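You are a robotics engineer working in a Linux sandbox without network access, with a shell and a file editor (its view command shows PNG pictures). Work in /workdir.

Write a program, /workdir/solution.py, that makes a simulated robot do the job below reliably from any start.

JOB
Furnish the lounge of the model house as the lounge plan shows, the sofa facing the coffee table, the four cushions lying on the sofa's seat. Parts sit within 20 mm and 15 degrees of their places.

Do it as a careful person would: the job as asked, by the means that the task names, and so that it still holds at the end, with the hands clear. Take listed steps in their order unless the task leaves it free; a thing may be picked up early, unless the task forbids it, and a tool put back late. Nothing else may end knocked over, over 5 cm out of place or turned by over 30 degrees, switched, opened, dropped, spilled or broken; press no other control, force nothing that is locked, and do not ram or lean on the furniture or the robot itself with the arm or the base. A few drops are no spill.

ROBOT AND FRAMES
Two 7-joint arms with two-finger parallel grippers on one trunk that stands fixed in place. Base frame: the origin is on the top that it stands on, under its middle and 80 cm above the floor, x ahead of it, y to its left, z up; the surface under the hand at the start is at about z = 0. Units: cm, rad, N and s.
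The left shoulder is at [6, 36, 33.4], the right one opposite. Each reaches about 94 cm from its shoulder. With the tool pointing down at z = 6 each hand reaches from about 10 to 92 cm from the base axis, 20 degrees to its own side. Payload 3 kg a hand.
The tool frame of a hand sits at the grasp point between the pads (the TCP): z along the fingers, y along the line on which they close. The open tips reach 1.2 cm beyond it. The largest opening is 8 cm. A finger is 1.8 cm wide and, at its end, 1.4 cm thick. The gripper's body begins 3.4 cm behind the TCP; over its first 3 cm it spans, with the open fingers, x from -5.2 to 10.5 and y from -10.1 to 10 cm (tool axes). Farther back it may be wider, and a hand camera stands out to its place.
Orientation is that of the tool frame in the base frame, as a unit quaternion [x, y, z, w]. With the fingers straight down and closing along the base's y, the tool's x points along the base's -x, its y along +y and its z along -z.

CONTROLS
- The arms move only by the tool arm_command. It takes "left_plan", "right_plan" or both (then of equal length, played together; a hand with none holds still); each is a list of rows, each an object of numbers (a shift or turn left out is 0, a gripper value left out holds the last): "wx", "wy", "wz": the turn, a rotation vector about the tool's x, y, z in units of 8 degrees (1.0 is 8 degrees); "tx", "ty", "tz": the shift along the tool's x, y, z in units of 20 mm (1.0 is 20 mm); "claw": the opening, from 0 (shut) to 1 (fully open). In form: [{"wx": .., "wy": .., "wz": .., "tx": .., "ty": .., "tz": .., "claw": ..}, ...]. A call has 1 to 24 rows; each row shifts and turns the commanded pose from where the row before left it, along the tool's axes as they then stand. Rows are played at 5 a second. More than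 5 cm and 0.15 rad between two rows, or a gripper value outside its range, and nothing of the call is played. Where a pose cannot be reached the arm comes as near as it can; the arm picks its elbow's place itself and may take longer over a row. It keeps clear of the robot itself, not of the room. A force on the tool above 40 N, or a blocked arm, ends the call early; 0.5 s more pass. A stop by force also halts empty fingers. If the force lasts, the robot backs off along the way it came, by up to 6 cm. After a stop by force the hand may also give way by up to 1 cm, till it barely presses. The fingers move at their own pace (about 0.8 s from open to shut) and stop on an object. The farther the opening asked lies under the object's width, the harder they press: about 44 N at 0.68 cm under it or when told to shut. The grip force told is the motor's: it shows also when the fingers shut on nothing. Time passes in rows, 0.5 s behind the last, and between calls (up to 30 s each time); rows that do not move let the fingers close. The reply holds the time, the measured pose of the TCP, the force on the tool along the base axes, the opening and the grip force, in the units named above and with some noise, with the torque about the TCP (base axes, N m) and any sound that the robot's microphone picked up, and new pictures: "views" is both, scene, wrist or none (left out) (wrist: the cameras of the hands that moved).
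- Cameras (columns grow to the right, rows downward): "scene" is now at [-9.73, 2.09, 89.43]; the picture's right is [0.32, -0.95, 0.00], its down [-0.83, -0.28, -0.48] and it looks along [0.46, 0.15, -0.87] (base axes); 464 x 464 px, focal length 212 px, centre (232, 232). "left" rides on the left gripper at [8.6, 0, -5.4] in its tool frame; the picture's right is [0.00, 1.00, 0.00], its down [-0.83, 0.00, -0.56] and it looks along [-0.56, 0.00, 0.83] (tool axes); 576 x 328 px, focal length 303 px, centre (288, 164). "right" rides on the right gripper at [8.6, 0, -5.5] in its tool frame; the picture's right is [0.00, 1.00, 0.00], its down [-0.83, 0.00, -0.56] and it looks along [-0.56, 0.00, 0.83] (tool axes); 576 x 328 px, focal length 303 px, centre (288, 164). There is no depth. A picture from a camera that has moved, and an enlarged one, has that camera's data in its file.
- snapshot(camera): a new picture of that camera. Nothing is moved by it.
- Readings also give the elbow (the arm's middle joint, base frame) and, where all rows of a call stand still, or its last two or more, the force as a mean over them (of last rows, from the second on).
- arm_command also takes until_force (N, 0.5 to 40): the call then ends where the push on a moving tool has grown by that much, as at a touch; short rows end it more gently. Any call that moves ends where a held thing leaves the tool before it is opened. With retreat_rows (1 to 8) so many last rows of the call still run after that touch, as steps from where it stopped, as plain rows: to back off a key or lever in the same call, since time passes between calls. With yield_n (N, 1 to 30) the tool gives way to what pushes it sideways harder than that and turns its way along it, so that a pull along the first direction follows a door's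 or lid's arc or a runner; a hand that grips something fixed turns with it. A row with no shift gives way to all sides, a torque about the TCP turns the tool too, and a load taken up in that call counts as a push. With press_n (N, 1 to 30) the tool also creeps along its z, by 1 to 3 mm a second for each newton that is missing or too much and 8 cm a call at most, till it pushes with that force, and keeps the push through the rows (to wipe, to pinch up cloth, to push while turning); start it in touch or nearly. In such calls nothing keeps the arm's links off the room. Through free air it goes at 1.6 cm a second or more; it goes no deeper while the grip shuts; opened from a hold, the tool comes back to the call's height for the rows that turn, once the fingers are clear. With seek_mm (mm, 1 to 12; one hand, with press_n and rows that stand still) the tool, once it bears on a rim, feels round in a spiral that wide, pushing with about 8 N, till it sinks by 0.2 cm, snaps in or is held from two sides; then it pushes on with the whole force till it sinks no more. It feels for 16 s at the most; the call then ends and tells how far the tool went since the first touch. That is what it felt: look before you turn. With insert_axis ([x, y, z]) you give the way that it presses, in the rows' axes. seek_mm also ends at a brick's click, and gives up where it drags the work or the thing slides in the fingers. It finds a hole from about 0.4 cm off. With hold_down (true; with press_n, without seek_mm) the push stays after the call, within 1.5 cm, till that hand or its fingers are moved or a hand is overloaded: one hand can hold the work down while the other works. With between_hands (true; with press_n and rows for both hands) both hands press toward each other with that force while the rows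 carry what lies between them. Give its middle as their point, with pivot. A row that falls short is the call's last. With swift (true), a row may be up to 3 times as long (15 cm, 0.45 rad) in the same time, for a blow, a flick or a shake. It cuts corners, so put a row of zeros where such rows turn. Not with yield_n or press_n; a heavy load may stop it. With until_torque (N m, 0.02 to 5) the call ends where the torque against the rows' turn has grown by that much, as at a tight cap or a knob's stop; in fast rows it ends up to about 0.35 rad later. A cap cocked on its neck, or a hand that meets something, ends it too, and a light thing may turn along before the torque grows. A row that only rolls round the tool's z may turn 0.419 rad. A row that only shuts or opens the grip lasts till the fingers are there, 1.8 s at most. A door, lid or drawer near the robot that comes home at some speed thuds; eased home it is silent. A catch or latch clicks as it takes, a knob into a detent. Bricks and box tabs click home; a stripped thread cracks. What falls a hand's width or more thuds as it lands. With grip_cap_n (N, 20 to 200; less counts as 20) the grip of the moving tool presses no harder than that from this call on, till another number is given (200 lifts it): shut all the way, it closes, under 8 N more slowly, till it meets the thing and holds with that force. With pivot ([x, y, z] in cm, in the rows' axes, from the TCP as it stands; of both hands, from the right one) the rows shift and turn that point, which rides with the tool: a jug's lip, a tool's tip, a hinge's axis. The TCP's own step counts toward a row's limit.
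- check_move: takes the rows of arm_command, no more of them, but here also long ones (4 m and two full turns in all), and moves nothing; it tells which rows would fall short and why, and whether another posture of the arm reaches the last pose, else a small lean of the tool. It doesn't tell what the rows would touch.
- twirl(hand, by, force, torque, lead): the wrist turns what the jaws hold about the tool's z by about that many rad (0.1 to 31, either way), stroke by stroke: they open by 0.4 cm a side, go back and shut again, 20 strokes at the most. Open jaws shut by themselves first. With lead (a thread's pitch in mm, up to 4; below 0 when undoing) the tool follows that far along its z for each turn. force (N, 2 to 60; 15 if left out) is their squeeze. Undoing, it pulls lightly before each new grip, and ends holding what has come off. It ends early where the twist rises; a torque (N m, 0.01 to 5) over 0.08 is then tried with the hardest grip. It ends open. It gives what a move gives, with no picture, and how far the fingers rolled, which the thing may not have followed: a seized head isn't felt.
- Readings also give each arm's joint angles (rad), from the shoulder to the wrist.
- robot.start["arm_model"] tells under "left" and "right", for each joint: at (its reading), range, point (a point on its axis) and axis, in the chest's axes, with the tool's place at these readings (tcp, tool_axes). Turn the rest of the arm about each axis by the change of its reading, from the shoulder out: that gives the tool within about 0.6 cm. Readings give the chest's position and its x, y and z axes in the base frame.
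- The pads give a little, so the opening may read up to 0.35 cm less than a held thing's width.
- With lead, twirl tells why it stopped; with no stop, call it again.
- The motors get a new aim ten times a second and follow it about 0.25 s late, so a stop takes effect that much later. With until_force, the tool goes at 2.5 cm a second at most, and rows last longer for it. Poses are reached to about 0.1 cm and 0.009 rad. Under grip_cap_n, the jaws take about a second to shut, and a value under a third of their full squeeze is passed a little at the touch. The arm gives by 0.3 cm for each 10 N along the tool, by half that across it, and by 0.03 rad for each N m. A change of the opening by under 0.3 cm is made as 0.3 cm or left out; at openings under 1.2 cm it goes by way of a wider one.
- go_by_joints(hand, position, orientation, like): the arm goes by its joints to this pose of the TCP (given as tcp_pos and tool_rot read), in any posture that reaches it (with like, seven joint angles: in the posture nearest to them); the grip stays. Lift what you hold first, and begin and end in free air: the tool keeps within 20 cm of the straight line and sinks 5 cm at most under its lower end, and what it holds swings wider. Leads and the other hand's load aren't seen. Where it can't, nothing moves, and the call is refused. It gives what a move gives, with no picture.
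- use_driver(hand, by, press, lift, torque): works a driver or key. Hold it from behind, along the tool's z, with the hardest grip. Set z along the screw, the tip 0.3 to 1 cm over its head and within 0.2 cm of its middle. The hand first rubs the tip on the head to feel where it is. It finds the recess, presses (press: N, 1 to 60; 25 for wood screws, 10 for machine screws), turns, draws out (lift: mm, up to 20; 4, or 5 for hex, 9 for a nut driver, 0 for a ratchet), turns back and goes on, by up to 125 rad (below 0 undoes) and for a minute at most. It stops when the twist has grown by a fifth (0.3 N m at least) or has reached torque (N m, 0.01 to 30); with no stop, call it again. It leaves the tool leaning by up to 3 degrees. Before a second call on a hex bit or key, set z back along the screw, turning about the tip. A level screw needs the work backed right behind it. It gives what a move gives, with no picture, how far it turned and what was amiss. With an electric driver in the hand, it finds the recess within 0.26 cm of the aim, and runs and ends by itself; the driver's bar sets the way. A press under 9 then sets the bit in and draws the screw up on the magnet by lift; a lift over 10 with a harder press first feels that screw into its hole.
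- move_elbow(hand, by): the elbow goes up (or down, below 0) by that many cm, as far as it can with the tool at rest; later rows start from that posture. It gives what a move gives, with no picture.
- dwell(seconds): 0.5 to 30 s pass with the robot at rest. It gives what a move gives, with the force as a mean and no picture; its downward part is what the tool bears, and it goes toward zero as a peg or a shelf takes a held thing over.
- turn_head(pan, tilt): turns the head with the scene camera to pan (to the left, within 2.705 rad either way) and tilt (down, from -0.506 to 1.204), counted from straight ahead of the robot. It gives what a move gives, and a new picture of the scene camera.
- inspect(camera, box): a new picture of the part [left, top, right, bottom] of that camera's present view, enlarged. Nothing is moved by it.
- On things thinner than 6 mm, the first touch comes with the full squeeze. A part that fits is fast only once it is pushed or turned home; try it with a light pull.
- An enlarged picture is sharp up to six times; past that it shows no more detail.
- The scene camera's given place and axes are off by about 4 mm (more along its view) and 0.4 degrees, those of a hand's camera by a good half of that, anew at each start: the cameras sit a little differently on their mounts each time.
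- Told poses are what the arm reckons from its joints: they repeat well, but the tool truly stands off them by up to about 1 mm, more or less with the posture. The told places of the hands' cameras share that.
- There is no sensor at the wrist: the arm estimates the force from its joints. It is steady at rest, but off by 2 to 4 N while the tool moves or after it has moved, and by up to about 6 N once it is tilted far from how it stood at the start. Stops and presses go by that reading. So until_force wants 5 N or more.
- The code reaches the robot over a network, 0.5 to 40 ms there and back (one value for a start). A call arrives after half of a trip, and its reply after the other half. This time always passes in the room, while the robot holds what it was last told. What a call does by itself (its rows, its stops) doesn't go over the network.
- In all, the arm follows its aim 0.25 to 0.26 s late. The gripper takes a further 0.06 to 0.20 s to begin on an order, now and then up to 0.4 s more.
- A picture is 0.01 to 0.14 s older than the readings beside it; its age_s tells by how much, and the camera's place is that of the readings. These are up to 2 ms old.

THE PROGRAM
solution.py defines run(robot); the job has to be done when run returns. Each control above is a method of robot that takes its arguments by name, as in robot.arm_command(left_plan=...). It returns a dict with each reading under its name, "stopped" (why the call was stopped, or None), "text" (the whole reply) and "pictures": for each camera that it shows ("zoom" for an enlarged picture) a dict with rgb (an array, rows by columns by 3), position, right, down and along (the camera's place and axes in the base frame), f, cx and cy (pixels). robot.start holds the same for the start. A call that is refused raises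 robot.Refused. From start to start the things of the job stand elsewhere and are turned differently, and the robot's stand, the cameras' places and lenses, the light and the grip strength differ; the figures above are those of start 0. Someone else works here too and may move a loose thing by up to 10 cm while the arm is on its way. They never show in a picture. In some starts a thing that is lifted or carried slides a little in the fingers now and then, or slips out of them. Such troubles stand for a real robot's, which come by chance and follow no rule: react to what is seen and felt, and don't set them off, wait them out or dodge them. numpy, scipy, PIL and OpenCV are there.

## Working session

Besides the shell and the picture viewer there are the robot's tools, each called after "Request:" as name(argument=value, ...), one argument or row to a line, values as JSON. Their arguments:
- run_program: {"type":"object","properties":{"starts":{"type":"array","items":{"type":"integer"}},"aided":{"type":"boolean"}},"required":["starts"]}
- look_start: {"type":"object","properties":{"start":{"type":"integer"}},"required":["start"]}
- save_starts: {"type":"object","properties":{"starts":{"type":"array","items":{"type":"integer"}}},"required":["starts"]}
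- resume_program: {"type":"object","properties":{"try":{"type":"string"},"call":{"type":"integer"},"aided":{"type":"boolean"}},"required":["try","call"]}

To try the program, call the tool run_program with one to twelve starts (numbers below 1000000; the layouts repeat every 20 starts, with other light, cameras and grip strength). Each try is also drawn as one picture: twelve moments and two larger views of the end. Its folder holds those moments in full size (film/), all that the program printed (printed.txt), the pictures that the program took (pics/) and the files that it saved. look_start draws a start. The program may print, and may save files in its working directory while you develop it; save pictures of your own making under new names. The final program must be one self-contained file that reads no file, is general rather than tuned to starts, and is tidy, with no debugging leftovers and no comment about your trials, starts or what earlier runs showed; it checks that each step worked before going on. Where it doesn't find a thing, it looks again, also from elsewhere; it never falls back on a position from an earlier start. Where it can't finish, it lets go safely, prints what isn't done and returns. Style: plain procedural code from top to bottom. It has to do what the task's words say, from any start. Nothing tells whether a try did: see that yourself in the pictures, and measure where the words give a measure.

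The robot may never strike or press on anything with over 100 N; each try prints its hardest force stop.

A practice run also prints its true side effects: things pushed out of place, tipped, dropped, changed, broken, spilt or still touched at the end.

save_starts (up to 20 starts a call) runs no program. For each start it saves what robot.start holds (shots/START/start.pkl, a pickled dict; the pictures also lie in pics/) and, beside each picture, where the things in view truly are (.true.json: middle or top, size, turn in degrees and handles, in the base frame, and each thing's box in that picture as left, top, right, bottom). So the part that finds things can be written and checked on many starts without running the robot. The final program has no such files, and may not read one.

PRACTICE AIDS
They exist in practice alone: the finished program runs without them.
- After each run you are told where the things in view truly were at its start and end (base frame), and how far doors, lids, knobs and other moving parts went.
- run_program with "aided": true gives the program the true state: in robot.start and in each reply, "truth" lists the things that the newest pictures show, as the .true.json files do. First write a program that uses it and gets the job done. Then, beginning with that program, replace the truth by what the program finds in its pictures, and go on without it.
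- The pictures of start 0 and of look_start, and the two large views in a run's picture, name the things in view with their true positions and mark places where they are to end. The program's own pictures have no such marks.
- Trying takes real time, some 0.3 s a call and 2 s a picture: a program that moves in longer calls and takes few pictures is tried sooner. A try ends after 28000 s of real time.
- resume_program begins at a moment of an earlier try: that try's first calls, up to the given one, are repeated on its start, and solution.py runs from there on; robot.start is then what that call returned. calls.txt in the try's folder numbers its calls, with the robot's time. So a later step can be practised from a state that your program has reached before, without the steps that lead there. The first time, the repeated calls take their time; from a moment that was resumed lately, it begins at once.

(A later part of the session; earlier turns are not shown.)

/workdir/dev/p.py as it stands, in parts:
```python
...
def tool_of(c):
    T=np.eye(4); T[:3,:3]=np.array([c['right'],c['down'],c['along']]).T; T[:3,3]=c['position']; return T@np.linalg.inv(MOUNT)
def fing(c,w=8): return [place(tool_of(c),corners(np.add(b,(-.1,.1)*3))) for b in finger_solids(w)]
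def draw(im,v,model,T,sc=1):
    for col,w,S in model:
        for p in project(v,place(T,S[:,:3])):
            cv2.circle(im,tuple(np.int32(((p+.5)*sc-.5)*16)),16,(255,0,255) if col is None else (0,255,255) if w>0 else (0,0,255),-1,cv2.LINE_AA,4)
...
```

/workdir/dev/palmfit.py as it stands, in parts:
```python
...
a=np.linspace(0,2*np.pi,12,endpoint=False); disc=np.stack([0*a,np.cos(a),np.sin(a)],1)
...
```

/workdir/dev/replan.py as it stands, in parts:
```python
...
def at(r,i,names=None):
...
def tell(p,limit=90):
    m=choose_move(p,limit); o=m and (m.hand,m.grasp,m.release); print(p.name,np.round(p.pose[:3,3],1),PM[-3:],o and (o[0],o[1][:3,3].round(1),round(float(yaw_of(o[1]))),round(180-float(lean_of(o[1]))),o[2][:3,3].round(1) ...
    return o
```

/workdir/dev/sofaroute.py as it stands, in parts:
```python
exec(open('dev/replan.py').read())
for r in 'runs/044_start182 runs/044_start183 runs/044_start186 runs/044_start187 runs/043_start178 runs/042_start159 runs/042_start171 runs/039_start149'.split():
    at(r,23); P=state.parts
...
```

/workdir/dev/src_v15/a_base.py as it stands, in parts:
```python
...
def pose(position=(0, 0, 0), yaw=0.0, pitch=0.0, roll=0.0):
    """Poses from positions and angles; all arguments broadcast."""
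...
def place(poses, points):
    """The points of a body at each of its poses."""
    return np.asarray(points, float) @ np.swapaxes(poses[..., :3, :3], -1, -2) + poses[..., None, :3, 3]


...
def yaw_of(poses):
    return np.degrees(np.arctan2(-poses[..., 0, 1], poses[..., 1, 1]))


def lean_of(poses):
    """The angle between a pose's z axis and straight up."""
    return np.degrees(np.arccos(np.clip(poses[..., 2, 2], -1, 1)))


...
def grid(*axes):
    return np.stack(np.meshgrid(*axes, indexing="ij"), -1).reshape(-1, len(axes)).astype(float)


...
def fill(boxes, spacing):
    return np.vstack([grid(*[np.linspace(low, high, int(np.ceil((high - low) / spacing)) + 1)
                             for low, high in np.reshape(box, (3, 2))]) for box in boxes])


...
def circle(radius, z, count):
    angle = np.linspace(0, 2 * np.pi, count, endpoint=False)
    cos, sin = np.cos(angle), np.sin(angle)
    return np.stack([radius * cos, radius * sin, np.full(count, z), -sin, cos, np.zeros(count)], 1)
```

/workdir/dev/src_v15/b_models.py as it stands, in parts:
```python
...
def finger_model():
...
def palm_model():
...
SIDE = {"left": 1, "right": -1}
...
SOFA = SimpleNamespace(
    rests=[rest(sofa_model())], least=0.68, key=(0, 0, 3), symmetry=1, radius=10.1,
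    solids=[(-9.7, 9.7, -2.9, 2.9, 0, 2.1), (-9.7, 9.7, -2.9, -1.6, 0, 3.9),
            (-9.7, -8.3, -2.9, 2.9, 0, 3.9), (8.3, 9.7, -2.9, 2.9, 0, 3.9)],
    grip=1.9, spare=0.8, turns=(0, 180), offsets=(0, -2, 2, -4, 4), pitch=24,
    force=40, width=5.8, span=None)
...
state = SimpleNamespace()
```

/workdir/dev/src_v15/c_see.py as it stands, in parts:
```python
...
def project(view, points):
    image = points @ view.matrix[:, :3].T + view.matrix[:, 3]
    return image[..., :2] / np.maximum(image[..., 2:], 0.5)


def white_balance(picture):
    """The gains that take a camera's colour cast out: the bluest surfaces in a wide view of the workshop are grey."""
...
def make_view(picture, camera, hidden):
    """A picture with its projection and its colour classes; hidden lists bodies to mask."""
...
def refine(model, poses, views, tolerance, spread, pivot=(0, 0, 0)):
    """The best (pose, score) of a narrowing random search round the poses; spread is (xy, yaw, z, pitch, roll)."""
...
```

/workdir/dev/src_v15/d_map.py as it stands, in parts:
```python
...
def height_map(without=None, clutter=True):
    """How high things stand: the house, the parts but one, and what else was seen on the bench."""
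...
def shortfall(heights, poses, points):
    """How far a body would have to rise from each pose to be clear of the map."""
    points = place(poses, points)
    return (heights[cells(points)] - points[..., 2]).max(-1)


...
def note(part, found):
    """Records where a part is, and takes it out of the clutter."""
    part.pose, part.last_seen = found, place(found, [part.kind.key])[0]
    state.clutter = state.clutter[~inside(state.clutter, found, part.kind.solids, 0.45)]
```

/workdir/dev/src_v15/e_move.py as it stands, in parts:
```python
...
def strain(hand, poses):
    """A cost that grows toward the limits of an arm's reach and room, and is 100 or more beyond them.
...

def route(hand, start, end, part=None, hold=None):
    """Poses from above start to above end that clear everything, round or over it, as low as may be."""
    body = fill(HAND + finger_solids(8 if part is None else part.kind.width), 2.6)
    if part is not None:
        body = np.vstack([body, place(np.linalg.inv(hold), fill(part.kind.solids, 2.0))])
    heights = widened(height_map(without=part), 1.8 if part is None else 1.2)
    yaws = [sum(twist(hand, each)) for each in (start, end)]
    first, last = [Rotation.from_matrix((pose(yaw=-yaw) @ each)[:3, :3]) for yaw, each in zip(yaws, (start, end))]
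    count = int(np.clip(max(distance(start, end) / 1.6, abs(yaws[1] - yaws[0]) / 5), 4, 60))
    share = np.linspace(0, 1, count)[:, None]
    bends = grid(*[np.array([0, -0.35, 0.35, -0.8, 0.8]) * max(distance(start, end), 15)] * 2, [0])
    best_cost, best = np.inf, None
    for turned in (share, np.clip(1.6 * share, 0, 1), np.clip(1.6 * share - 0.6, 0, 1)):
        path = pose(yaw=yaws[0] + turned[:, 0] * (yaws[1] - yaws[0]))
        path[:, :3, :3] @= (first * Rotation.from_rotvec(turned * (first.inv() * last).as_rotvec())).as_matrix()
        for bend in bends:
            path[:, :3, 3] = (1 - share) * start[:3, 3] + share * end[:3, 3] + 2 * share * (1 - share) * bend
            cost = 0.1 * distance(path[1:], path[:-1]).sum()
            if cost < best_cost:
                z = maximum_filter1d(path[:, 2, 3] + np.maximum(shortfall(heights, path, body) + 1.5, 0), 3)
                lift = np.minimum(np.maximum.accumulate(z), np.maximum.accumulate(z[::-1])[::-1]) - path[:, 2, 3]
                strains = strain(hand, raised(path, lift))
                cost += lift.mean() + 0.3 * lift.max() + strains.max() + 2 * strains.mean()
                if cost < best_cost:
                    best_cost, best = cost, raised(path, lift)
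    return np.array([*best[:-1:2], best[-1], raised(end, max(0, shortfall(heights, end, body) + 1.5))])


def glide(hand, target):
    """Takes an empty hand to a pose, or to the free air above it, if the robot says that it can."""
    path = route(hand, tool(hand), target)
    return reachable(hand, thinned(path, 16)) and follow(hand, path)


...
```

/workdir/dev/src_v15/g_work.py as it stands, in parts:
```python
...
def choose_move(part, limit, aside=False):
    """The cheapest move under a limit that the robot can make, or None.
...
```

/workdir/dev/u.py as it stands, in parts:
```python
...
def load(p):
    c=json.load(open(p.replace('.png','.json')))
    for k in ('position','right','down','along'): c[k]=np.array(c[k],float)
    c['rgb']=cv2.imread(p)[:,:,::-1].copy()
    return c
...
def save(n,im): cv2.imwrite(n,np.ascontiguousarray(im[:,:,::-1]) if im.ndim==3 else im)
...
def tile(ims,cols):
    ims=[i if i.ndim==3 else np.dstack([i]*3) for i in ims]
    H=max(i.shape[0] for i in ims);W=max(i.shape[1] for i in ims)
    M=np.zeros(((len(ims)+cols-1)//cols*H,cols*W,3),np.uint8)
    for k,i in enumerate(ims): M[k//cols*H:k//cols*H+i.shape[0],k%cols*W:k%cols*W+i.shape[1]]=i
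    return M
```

View /workdir/v/b.png

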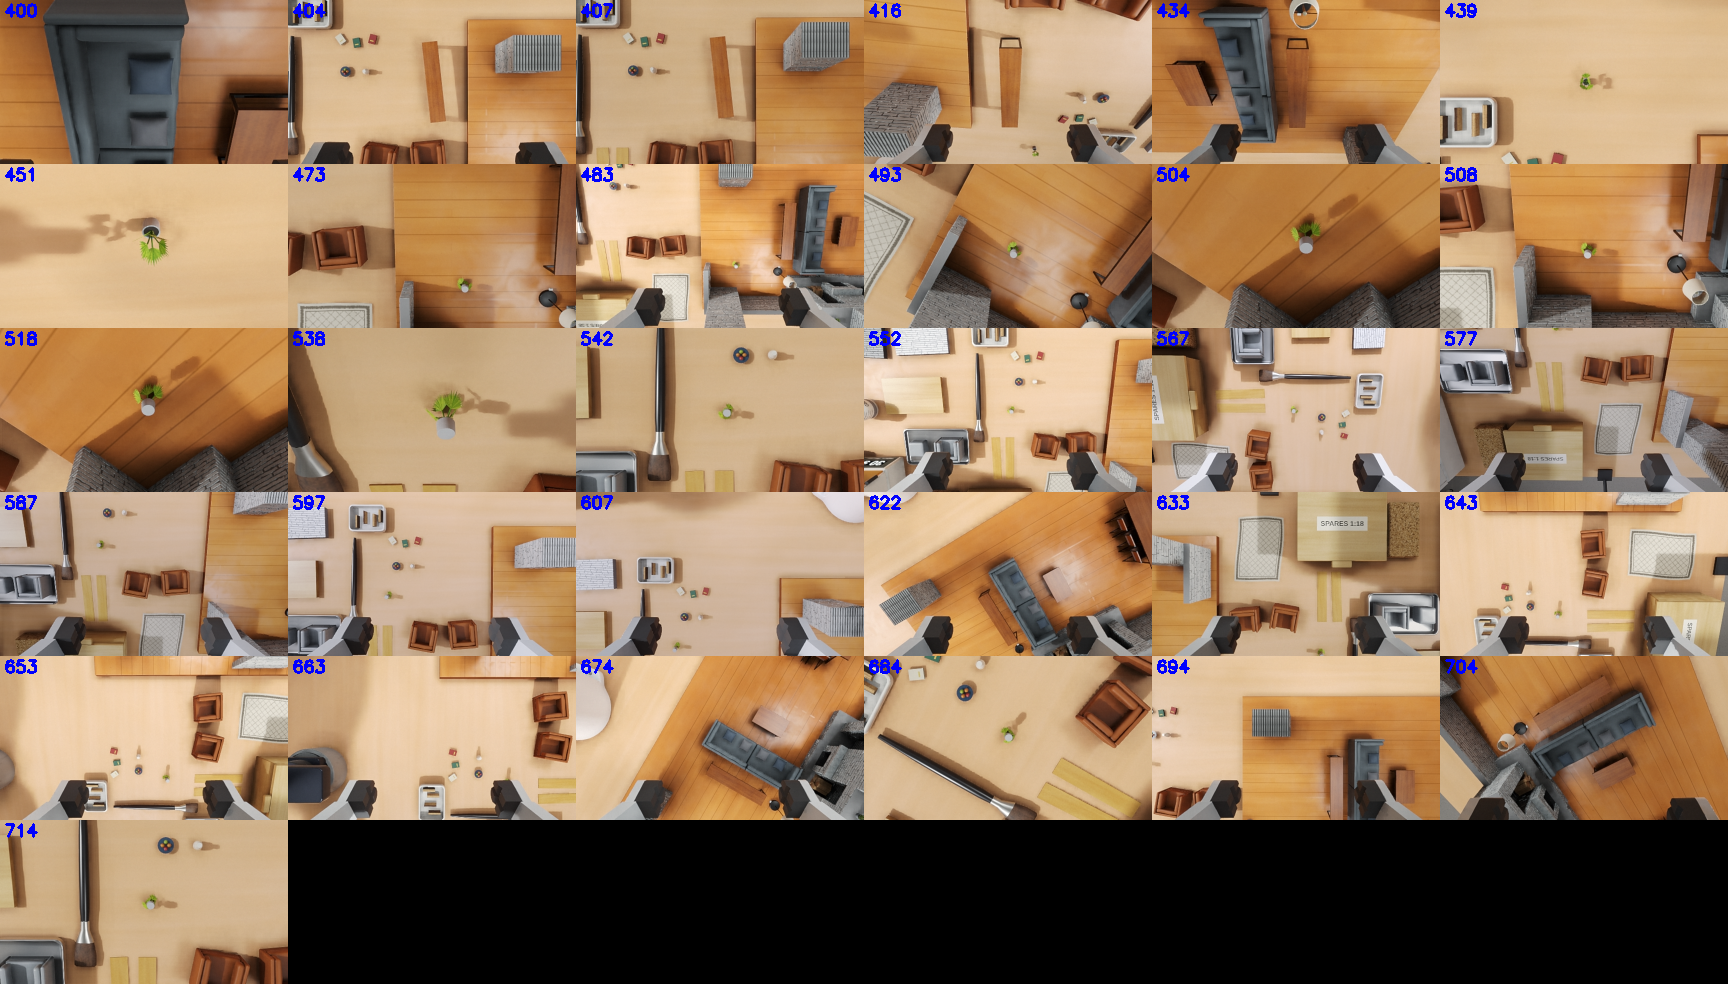

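```bash
cd /workdir && python3 - <<'E'
import cv2,json,glob,numpy as np
ims=[]
for n,P in [(473,0),(493,0),(495,0),(497,0),(499,0),(504,0),(508,0),(518,0),(538,0),(542,0),(544,0),(546,0),(548,0),(684,0),(686,0),(688,0),(690,0),(714,0)]:
    f=glob.glob('runs/049_start203/pics/%03d_*.png'%n)
    if not f: continue
    im=cv2.imread(f[0]); a=im.astype(float); g=cv2.GaussianBlur(a[...,1]-np.maximum(a[...,2],a[...,0]),(0,0),4); y,x=np.unravel_index(g.argmax(),g.shape)
    c=cv2.resize(cv2.getRectSubPix(im,(110,110),(float(x),float(y))),(260,260),interpolation=cv2.INTER_CUBIC); cv2.putText(c,str(n),(4,16),0,.55,(255,0,0),2); ims.append(c)
while len(ims)%6: ims.append(ims[0]*0)
cv2.imwrite('v/a.png',np.vstack([np.hstack(ims[i:i+6]) for i in range(0,len(ims),6)]))
E
sed -n 460,474p runs/049_start203/calls.txt; sed -n 534,542p runs/049_start203/calls.txt; cat dev/seed.py | head -30; cat dev/palmfit.py | head -40
```

```text
460 750.8 s arm_command
461 750.8 s inspect
462 751.0 s check_move
463 753.3 s arm_command
464 753.3 s check_move
465 753.3 s inspect
466 754.2 s arm_command
467 754.2 s inspect
468 755.4 s arm_command
469 755.4 s inspect
470 756.5 s arm_command
471 756.5 s inspect
472 768.8 s check_move
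473 768.9 s check_move
474 772.2 s arm_command
534 848.5 s snapshot
535 849.6 s arm_command
536 849.6 s snapshot
537 850.9 s arm_command
538 850.9 s snapshot
539 851.3 s check_move
540 852.8 s arm_command
541 852.8 s check_move
542 852.8 s snapshot

# ======== practice only: what the program knew at 033_start123 call 331
_furnish=furnish
def furnish():
    P=state.parts; blue=[p.pose for p in P.values() if p.kind is CUSHION and p.pose is not None and p.pose[2,3]<.5][0]
    note(P['back blue cushion'],blue); note(P['back grey cushion'],pose((46.1,46.6,3.3))); note(P['front grey cushion'],pose((41.8,47,3.3)))
    P['front blue cushion'].pose=None; P['front blue cushion'].last_seen=np.array([39,44.6,5.])
    _furnish()
hook('make_room',lambda o,p: say('ROOM DONE',p.name),lambda p: say('MAKE ROOM',p.name))
exec(open('dev/p.py').read())
D=pickle.load(open('runs/011_start0/data.pkl','rb')); sh=np.array([.1716,.0435,-.2807])
V=[make_view(D['palm%d'%i][0],sh,[]) for i in range(7)]
T=pose([22.1,-.2,0],-141+90)@pose([-.03,-.06,0])
C=[np.int32(project(v,place(T,np.array([[0,0,1.3]])))[0]-80) for v in V]
M=[(blur(v.colours['leaf'],1)[c[1]:c[1]+160,c[0]:c[0]+160]>.4) for v,c in zip(V,C)]
a=np.linspace(0,2*np.pi,12,endpoint=False); disc=np.stack([0*a,np.cos(a),np.sin(a)],1)
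def leafpose(p): return pose(yaw=p[0])@pose([p[1],0,p[2]],yaw=p[5],pitch=p[3])
def rend(p):
    P=place(T@leafpose(p),disc*p[4]); out=[]
    for v,c in zip(V,C):
        m=np.zeros((160,160),np.uint8); cv2.fillConvexPoly(m,np.int32((project(v,P)-c)*16),1,8,4); out.append(m>0)
    return np.array(out)
M=np.array(M); res=[]
for seed in range(5):
    rg=np.random.default_rng(seed)
    X=np.array([[az+rg.normal()*15,.6,1.55,30,.36,0] for az in(-70,-125,15,175,85)]); R=[rend(p) for p in X]
    def iou(R): u=np.any(R,0); return (u&M).sum()/(u|M).sum()
    cur=iou(R)
    for it in range(5000):
        k=it%5; p=X[k]+rg.normal(size=6)*[15,.12,.15,12,.03,8]*(rg.random(6)<.5)*(1-it/5300); p[4]=np.clip(p[4],.25,.45); p[5]=np.clip(p[5],-30,30)
        r=rend(p); s=iou(R[:k]+[r]+R[k+1:])
        if s>cur+np.log(rg.random())*.004*(1-it/5000): X[k]=p;R[k]=r;cur=s
    res.append((cur,X.copy(),np.any(R,0))); print(round(cur,3))
res.sort(key=lambda r:-r[0]); np.set_printoptions(suppress=True)
for r in res[:2]: print(np.round(r[1],2))
ims=[]
for i,(v,c) in enumerate(zip(V,C)):
    im=cv2.resize(D['palm%d'%i][0]['rgb'][c[1]:c[1]+160,c[0]:c[0]+160],None,fx=1.5,fy=1.5)
    for p in res[0][1]: cv2.polylines(im,[np.int32((project(v,place(T@leafpose(p),disc*p[4]))-c)*1.5)],True,(255,0,255))
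    for r_,z_ in((.39,.6),(.37,0)): cv2.polylines(im,[np.int32((project(v,place(T,circle(r_,z_,16)[:,:3]))-c)*1.5)],True,(0,0,255))
    ims.append(im[::-1,::-1])
save('v/a.png',tile(ims,7))
```

View /workdir/v/a.png

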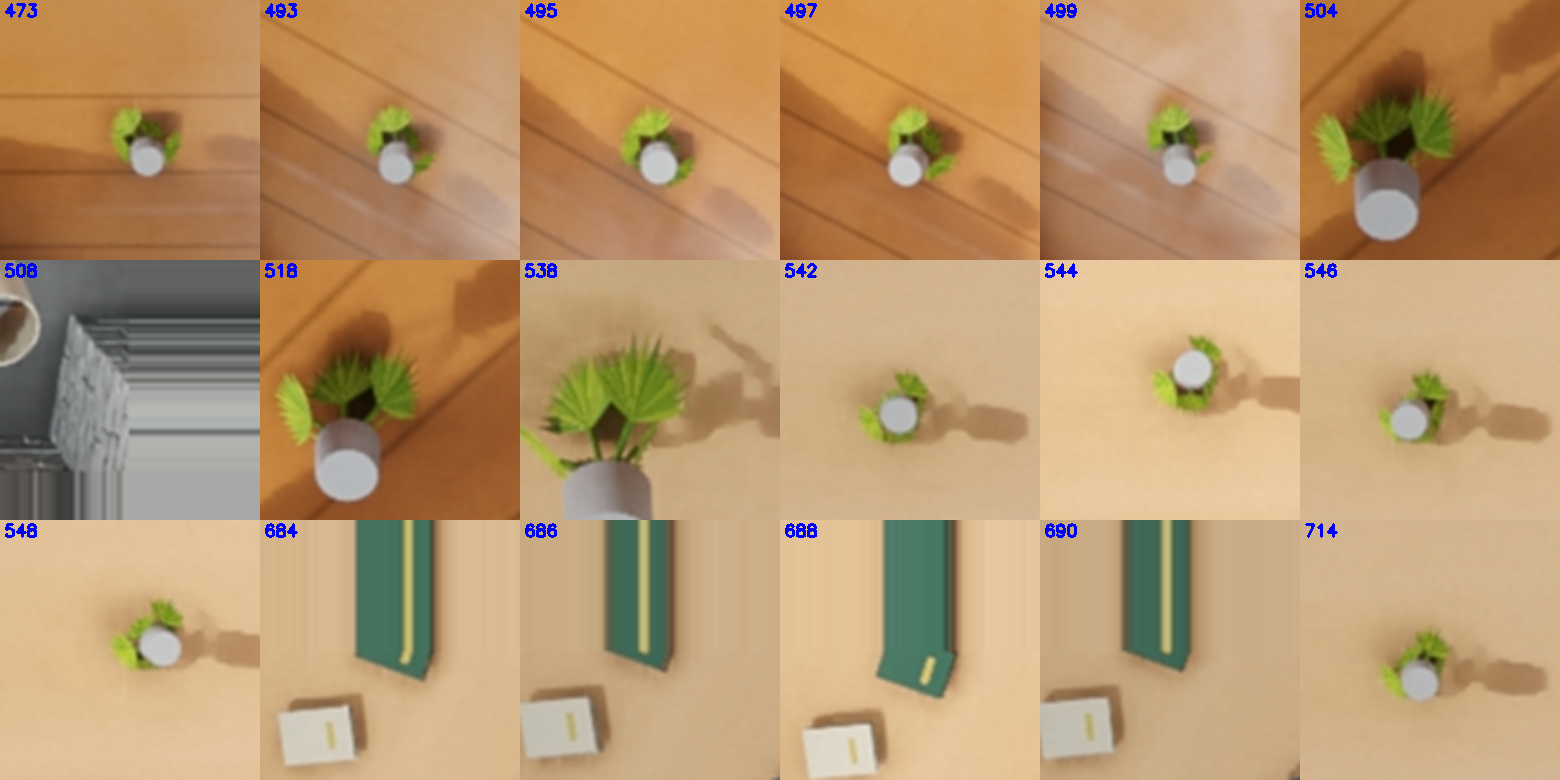

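```bash
cd /workdir && cat > dev/un.py <<'E'
# views of an unaided run: U=Un(run); U.view(n), U.scan(n)
exec(open('dev/p.py').read())
class Un:
    def __init__(s,r):
        s.r=r; s.F={int(f.split('/')[-1].split('_')[0]):f for f in glob.glob(r+'/pics/*.png') if '000_' not in f[-14:] or int(f.split('/')[-1].split('_')[0])}; s.cam={}
        for n in sorted(s.F):
            h=s.F[n].split('_')[-1][:-4]
            if h in SIDE and (h not in s.cam or n<10):
                p=s.pic(n); c=SimpleNamespace(shift=np.zeros(3),gains=s.cam[h].gains if h in s.cam else white_balance(p)); T=tool_of(p)
                f,sc=refine(finger_model(),pose(grid(*[np.arange(-1.2,1.21,.15)]*3))@T,[make_view(p,c,[])],.1,(.1,0,.1,0,0))
                c.shift=(T-f)[:3,3]@np.transpose([p['right'],p['down'],p['along']]); s.cam[h]=c
    def pic(s,n):
        p=json.load(open(s.F[n][:-3]+'json')); p['rgb']=cv2.imread(s.F[n])[...,::-1].copy(); return p
    def view(s,n,h):
        p=s.pic(n); return make_view(p,s.cam[h],fing(p))
    def scan(s,n,h): return [s.view(k,h) for k in sorted(k for k in s.F if k>=n)[:4]]
E
cat runs/049_start203/pics/542_zoom.json; echo; cat > /tmp/c.py <<'E'
import json
exec(open('dev/un.py').read())
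U=Un('runs/049_start203'); print({h:c.shift.round(2) for h,c in U.cam.items()})
leaves=palm_model()[0]
M=[("leaf",.5,leaves[2]),("not leaf",.2,circle(1.6,1.5,12)),("grey",.15,circle(.18,0,6)),(None,.15,circle(.34,0,12))]
ims=[]
for n,h,xy,z in ((542,'left',(39.9,-2.2),0),(684,'left',(39.9,-2.2),0),(684,'right',(39.9,-2.2),0),(714,'left',(39.9,-2.2),0),(1027,'left',(39.9,-2.2),0),(1057,'left',(39.9,-2.2),0)):
    V=U.scan(n,h)
    g=grid(np.arange(-1,1,.15),np.arange(-1,1,.15),np.arange(0,360,15))
    seeds=pose(np.column_stack([g[:,0]+xy[0],g[:,1]+xy[1],0*g[:,0]+z+2]),g[:,2],180)
    f,s=refine(M,seeds,V,.15,(.1,10,.1,6,6),(0,0,1.5))
    e=Rotation.from_matrix(f[:3,:3]).as_euler('ZYX',degrees=True)
    print(n,h,round(s,2),f[:3,3].round(2),'lean',round(float(lean_of(f))),'up in own frame',f[2,:3].round(2),'centre',place(f,[(0,0,1.05)])[0].round(2))
    for v,k in list(zip(V,sorted(k for k in U.F if k>=n)))[:2]:
        im=cv2.resize(U.pic(k)['rgb'],None,fx=4,fy=4,interpolation=cv2.INTER_CUBIC); draw(im,v,M,f,4); c=project(v,place(f,[(0,0,1)]))[0]*4
        ims.append(cv2.getRectSubPix(im,(260,260),tuple(map(float,c))))
save('v/a.png',tile(ims,6))
E
python3 /tmp/c.py
```

```text
{"position": [39.55, -2.53, 34.3], "right": [0.0071, 1.0, 0.0012], "down": [1.0, -0.0071, 0.0043], "along": [0.0043, 0.0012, -1.0], "f": 605.6, "cx": 290.0, "cy": 164.0, "age_s": 0.103}
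{'left': array([-0.12,  0.07, -0.11]), 'right': array([0.05, 0.03, 0.  ])}
542 left 0.72 [40.1  -1.97  2.03] lean 175 up in own frame [ 0.09  0.01 -1.  ] centre [40.02 -2.03  0.99]
684 left 0.73 [40.15 -2.06  2.08] lean 174 up in own frame [ 0.1   0.01 -1.  ] centre [40.07 -2.12  1.04]
684 right 0.73 [40.29 -1.97  1.98] lean 175 up in own frame [ 0.09  0.01 -1.  ] centre [40.21 -2.02  0.94]
714 left 0.73 [40.09 -1.99  2.16] lean 175 up in own frame [ 0.09  0.01 -1.  ] centre [40.01 -2.05  1.12]
1027 left 0.74 [40.16 -2.08  2.1 ] lean 174 up in own frame [ 0.1   0.01 -1.  ] centre [40.07 -2.13  1.05]
1057 left 0.73 [40.16 -1.98  1.91] lean 174 up in own frame [ 0.11  0.02 -0.99] centre [40.06 -2.04  0.87]
```

View /workdir/v/a.png

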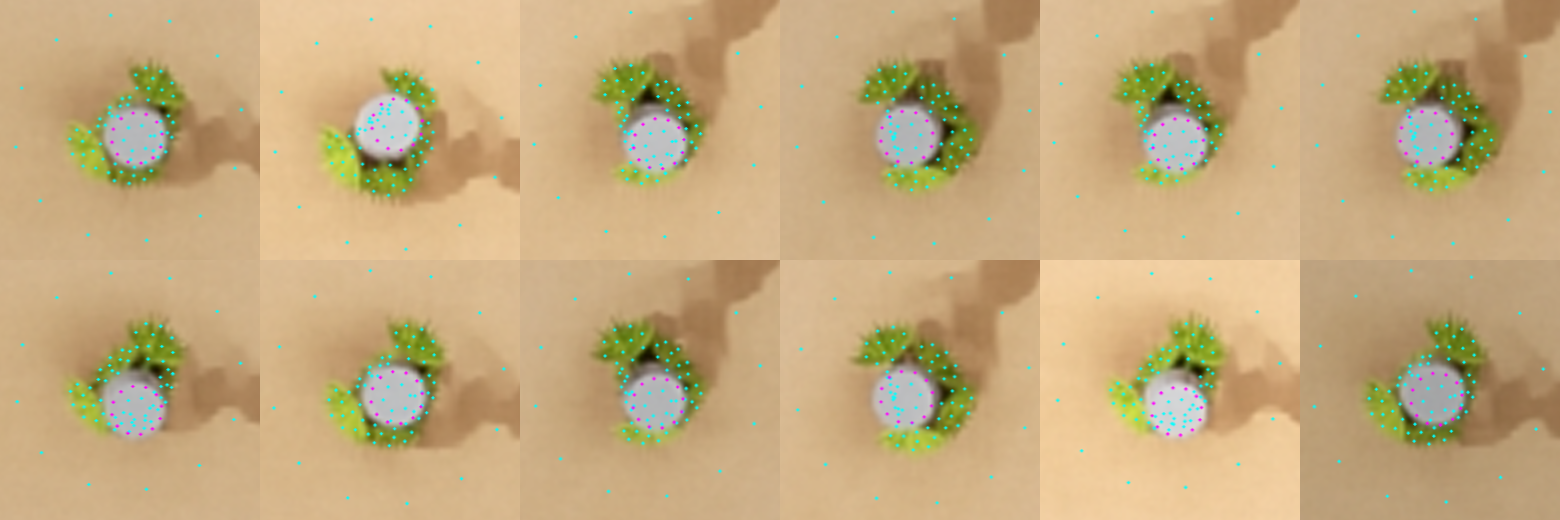

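```bash
cd /workdir && cat > /tmp/d.py <<'E'
exec(open('dev/replan.py').read())
import glob
for r in ['runs/047_start195','runs/047_start199','runs/047_start190']+sorted(glob.glob('runs/044_start*')):
    try: L=at(r,24)
    except Exception as e: print(r,e); continue
    P=state.parts
    for n in ('lamp','coffee table'): note(P[n],state.house@pose(P[n].spot))
    s=P['sofa']
    if s.pose is None: print(r,'no sofa'); continue
    m=choose_move(s,20); hold=np.linalg.inv(s.pose)@m.grasp
    path=route(m.hand,m.grasp,m.release,s,hold); body=path@np.linalg.inv(hold)
    over=shortfall(height_map(s,False),pose(body[:,:3,3]*(1,1,0)+(0,0,1.2),yaw_of(body)),fill(SOFA.solids[:1],.5))
    H=np.linalg.inv(state.house)@body
    print(r,m.hand,round(m.cost,1),'start',H[0,:2,3].round(0),round(float(yaw_of(H[0]))),'z',H[:,2,3].round(1).max(),'over',''.join('X' if o>.5 else '.' for o in over))
E
python3 /tmp/d.py
```

```text
runs/047_start195 right 0.8 start [-15.   2.] 90 z 2.7 over ..........
runs/047_start199 left 1.7 start [-15.   2.] 90 z 4.8 over ....XXXX...
runs/047_start190 right 8.8 start [-15.   2.] 90 z 4.8 over .....XX...
runs/044_start182 right 0.8 start [-15.   2.] 90 z 2.7 over ..........
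runs/044_start183 left 2.8 start [-15.   2.] 90 z 4.8 over ..XXX......
runs/044_start184 right 0.8 start [-15.   2.] 90 z 2.7 over ..........
runs/044_start185 right 0.8 start [-15.   2.] 90 z 2.7 over ..........
runs/044_start186 left 9.4 start [-15.   2.] 90 z 4.8 over ..XX.....
runs/044_start187 right 8.8 start [-15.   2.] 90 z 4.8 over .....XX...
```

```bash
cd /workdir && cat > /tmp/d.py <<'E'
exec(open('dev/replan.py').read())
import glob,inspect
src=open('src/e_move.py').read(); src=src[src.index('def route'):src.index('def glide')]
src=src.replace('cost += lift.mean() + 0.3 * lift.max() +','cost += W * (lift.mean() + 0.3 * lift.max()) +')
exec(src)
for r in ['runs/047_start195','runs/047_start199','runs/047_start190','runs/044_start183','runs/044_start186','runs/043_start178','runs/039_start149','runs/039_start151']:
    try: L=at(r,24)
    except Exception as e: print(r,e); continue
    P=state.parts
    for n in ('lamp','coffee table'): note(P[n],state.house@pose(P[n].spot))
    s=P['sofa']; W=1
    m=choose_move(s,20); hold=np.linalg.inv(s.pose)@m.grasp
    for W in (1,2,3,6):
        path=route(m.hand,m.grasp,m.release,s,hold); body=path@np.linalg.inv(hold)
        over=shortfall(height_map(s,False),pose(body[:,:3,3]*(1,1,0)+(0,0,1.2),yaw_of(body)),fill(SOFA.solids[:1],.5))
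        H=np.linalg.inv(state.house)@body
        print(r,state.house[:2,3].round(0),W,m.hand,round(m.cost,1),'z',H[:,2,3].round(1).max(),'over',''.join('X' if o>.5 else '.' for o in over),'strain',strain(m.hand,path).max().round(1),'mid',H[len(H)//2,:2,3].round(0),'end',H[-1,:2,3].round(0))
E
python3 /tmp/d.py
```

```text
runs/047_start195 [45. 26.] 1 right 0.8 z 2.7 over .......... strain 0.0 mid [-13. -13.] end [ -1. -10.]
runs/047_start195 [45. 26.] 2 right 0.8 z 2.7 over .......... strain 0.0 mid [-13. -13.] end [ -1. -10.]
runs/047_start195 [45. 26.] 3 right 0.8 z 2.7 over .......... strain 0.0 mid [-13. -13.] end [ -1. -10.]
runs/047_start195 [45. 26.] 6 right 0.8 z 2.7 over .......... strain 0.0 mid [-13. -13.] end [ -1. -10.]
runs/047_start199 [45. 61.] 1 left 1.7 z 4.8 over ....XXXX... strain 0.7 mid [-7. -2.] end [ -1. -10.]
runs/047_start199 [45. 61.] 2 left 1.7 z 4.8 over ......XX... strain 0.7 mid [-10.  -2.] end [ -1. -10.]
runs/047_start199 [45. 61.] 3 left 1.7 z 4.8 over ......XX... strain 0.7 mid [-10.  -2.] end [ -1. -10.]
runs/047_start199 [45. 61.] 6 left 1.7 z 4.8 over ......XX... strain 0.7 mid [-10.  -2.] end [ -1. -10.]
runs/047_start190 [45. 46.] 1 right 8.8 z 4.8 over .....XX... strain 1.7 mid [-9. -6.] end [ -1. -10.]
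runs/047_start190 [45. 46.] 2 right 8.8 z 4.8 over ...X...... strain 1.7 mid [ -7. -13.] end [ -1. -10.]
runs/047_start190 [45. 46.] 3 right 8.8 z 4.8 over ...X...... strain 1.7 mid [ -7. -13.] end [ -1. -10.]
runs/047_start190 [45. 46.] 6 right 8.8 z 4.8 over ...X...... strain 1.7 mid [ -7. -13.] end [ -1. -10.]
runs/044_start183 [45. 56.] 1 left 2.8 z 4.8 over ..XXX...... strain 1.7 mid [-4. -8.] end [ -1. -10.]
runs/044_start183 [45. 56.] 2 left 2.8 z 4.8 over ..XXX...... strain 1.7 mid [-4. -8.] end [ -1. -10.]
runs/044_start183 [45. 56.] 3 left 2.8 z 4.8 over ..XXX...... strain 1.7 mid [-4. -8.] end [ -1. -10.]
runs/044_start183 [45. 56.] 6 left 2.8 z 4.8 over ..XXX...... strain 1.7 mid [-4. -8.] end [ -1. -10.]
runs/044_start186 [45. 51.] 1 left 9.4 z 4.8 over ..XX..... strain 1.5 mid [ -4. -13.] end [ -3. -18.]
runs/044_start186 [45. 51.] 2 left 9.4 z 4.8 over ..XX..... strain 1.5 mid [ -4. -13.] end [ -3. -18.]
runs/044_start186 [45. 51.] 3 left 9.4 z 4.8 over ..XX..... strain 1.5 mid [ -4. -13.] end [ -3. -18.]
runs/044_start186 [45. 51.] 6 left 9.4 z 4.8 over .....XX.. strain 1.9 mid [-12.  -5.] end [ -3. -18.]
runs/043_start178 [45. 66.] 1 left 0.8 z 4.8 over .....XXX.. strain 0.0 mid [-9. -3.] end [ -1. -10.]
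runs/043_start178 [45. 66.] 2 left 0.8 z 4.8 over .....XXX.. strain 0.0 mid [-9. -3.] end [ -1. -10.]
runs/043_start178 [45. 66.] 3 left 0.8 z 4.8 over .....XXX.. strain 0.0 mid [-9. -3.] end [ -1. -10.]
runs/043_start178 [45. 66.] 6 left 0.8 z 4.8 over ......XX.. strain 0.0 mid [-13.   1.] end [ -1. -10.]Traceback (most recent call last):
  File "/tmp/d.py", line 12, in <module>
    m=choose_move(s,20); hold=np.linalg.inv(s.pose)@m.grasp
                                                    ^^^^^^^
AttributeError: 'NoneType' object has no attribute 'grasp'
```

```bash
cd /workdir && cat > /tmp/d.py <<'E'
exec(open('dev/replan.py').read())
for r in ['runs/039_start149','runs/039_start151','runs/044_start186','runs/047_start190']:
  for names in (('lamp',),('lamp','coffee table')):
    L=at(r,24); P=state.parts
    for n in names: note(P[n],state.house@pose(P[n].spot))
    print(r,state.house[:2,3].round(0),len(names),end=' '); tell(P['sofa'],90)
E
python3 /tmp/d.py; grep -a "plan sofa" runs/039_start149/log.txt runs/039_start151/log.txt runs/044_start186/log.txt | cut -c1-190
```

```text
runs/039_start149 [40. 51.] 1 sofa [25.  53.   1.3] [4.0, 106.1, 20.7] ('left', array([25. , 57. ,  3.2]), 90, 24, array([38. , 49.8,  3.1]), 90, 24)
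runs/039_start149 [40. 51.] 2 sofa [25.  53.   1.3] [5.6, 106.1, 23.5] ('left', array([25. , 55. ,  3.2]), 90, 24, array([37.4, 33.4,  3.1]), -45, 24)
runs/039_start151 [40. 56.] 1 sofa [25.  58.   1.3] [3.9, 17.1, 11.6] ('left', array([25. , 62. ,  3.2]), 90, 12, array([39. , 51.2,  3.1]), 0, 12)
runs/039_start151 [40. 56.] 2 sofa [25.  58.   1.3] [7.1, 17.1, 16.4] ('left', array([25. , 60. ,  3.2]), -90, 12, array([37.4, 41.6,  3.1]), -135, 12)
runs/044_start186 [45. 51.] 1 sofa [30.  53.   1.3] [3.9, 13.3, 9.4] ('left', array([30. , 55. ,  3.2]), -90, 12, array([43.4, 34.4,  3.1]), -135, 12)
runs/044_start186 [45. 51.] 2 sofa [30.  53.   1.3] [3.9, 13.3, 9.4] ('left', array([30. , 55. ,  3.2]), -90, 12, array([43.4, 34.4,  3.1]), -135, 12)
runs/047_start190 [45. 46.] 1 sofa [30.  48.   1.3] [2.7, 8.8, 12.5] ('right', array([30. , 44. ,  3.2]), 90, 24, array([39.9, 35.9,  3.1]), 0, 24)
runs/047_start190 [45. 46.] 2 sofa [30.  48.   1.3] [2.6, 8.8, 13.9] ('right', array([30. , 44. ,  3.2]), 90, 24, array([39.9, 35.9,  3.1]), 0, 24)
runs/039_start149/log.txt:[148]  plan sofa direct/via [105.6, 19.7] left pick [25.2, 57.1, 3.1] yaw 90 lean 24 drop [38.0, 49.8, 3.1] yaw 90 lean 24
runs/039_start149/log.txt:[179]  plan sofa direct/via [3.8, 9.6] left pick [38.1, 47.4, 3.1] yaw 90 lean 0 drop [41.0, 40.6, 3.1] yaw 0 lean 0
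runs/039_start149/log.txt:[212]  plan sofa direct/via [3.0, 8.2] left pick [40.1, 45.7, 3.1] yaw 0 lean 0 drop [41.0, 40.6, 3.1] yaw 0 lean 0
runs/039_start151/log.txt:[105]  plan sofa direct/via [6.8, 10.5] left pick [25.0, 58.2, 3.1] yaw 90 lean 12 drop [39.0, 46.0, 3.1] yaw 0 lean 12
runs/039_start151/log.txt:[552]  plan sofa direct/via [138.8, 343.8] NONE
runs/039_start151/log.txt:[662]  plan sofa direct/via [138.3, 343.3] NONE
runs/039_start151/log.txt:[752]  plan sofa direct/via [138.8, 343.8] NONE
runs/044_start186/log.txt:[110]  plan sofa direct/via [12.8, 8.4] left pick [30.0, 54.9, 3.1] yaw -90 lean 12 drop [43.4, 34.4, 3.1] yaw -135 lean 12
runs/044_start186/log.txt:[143]  plan sofa direct/via [1.4, 5.6] left pick [43.4, 34.3, 3.1] yaw 45 lean 0 drop [46.0, 40.8, 3.1] yaw 0 lean 0
```

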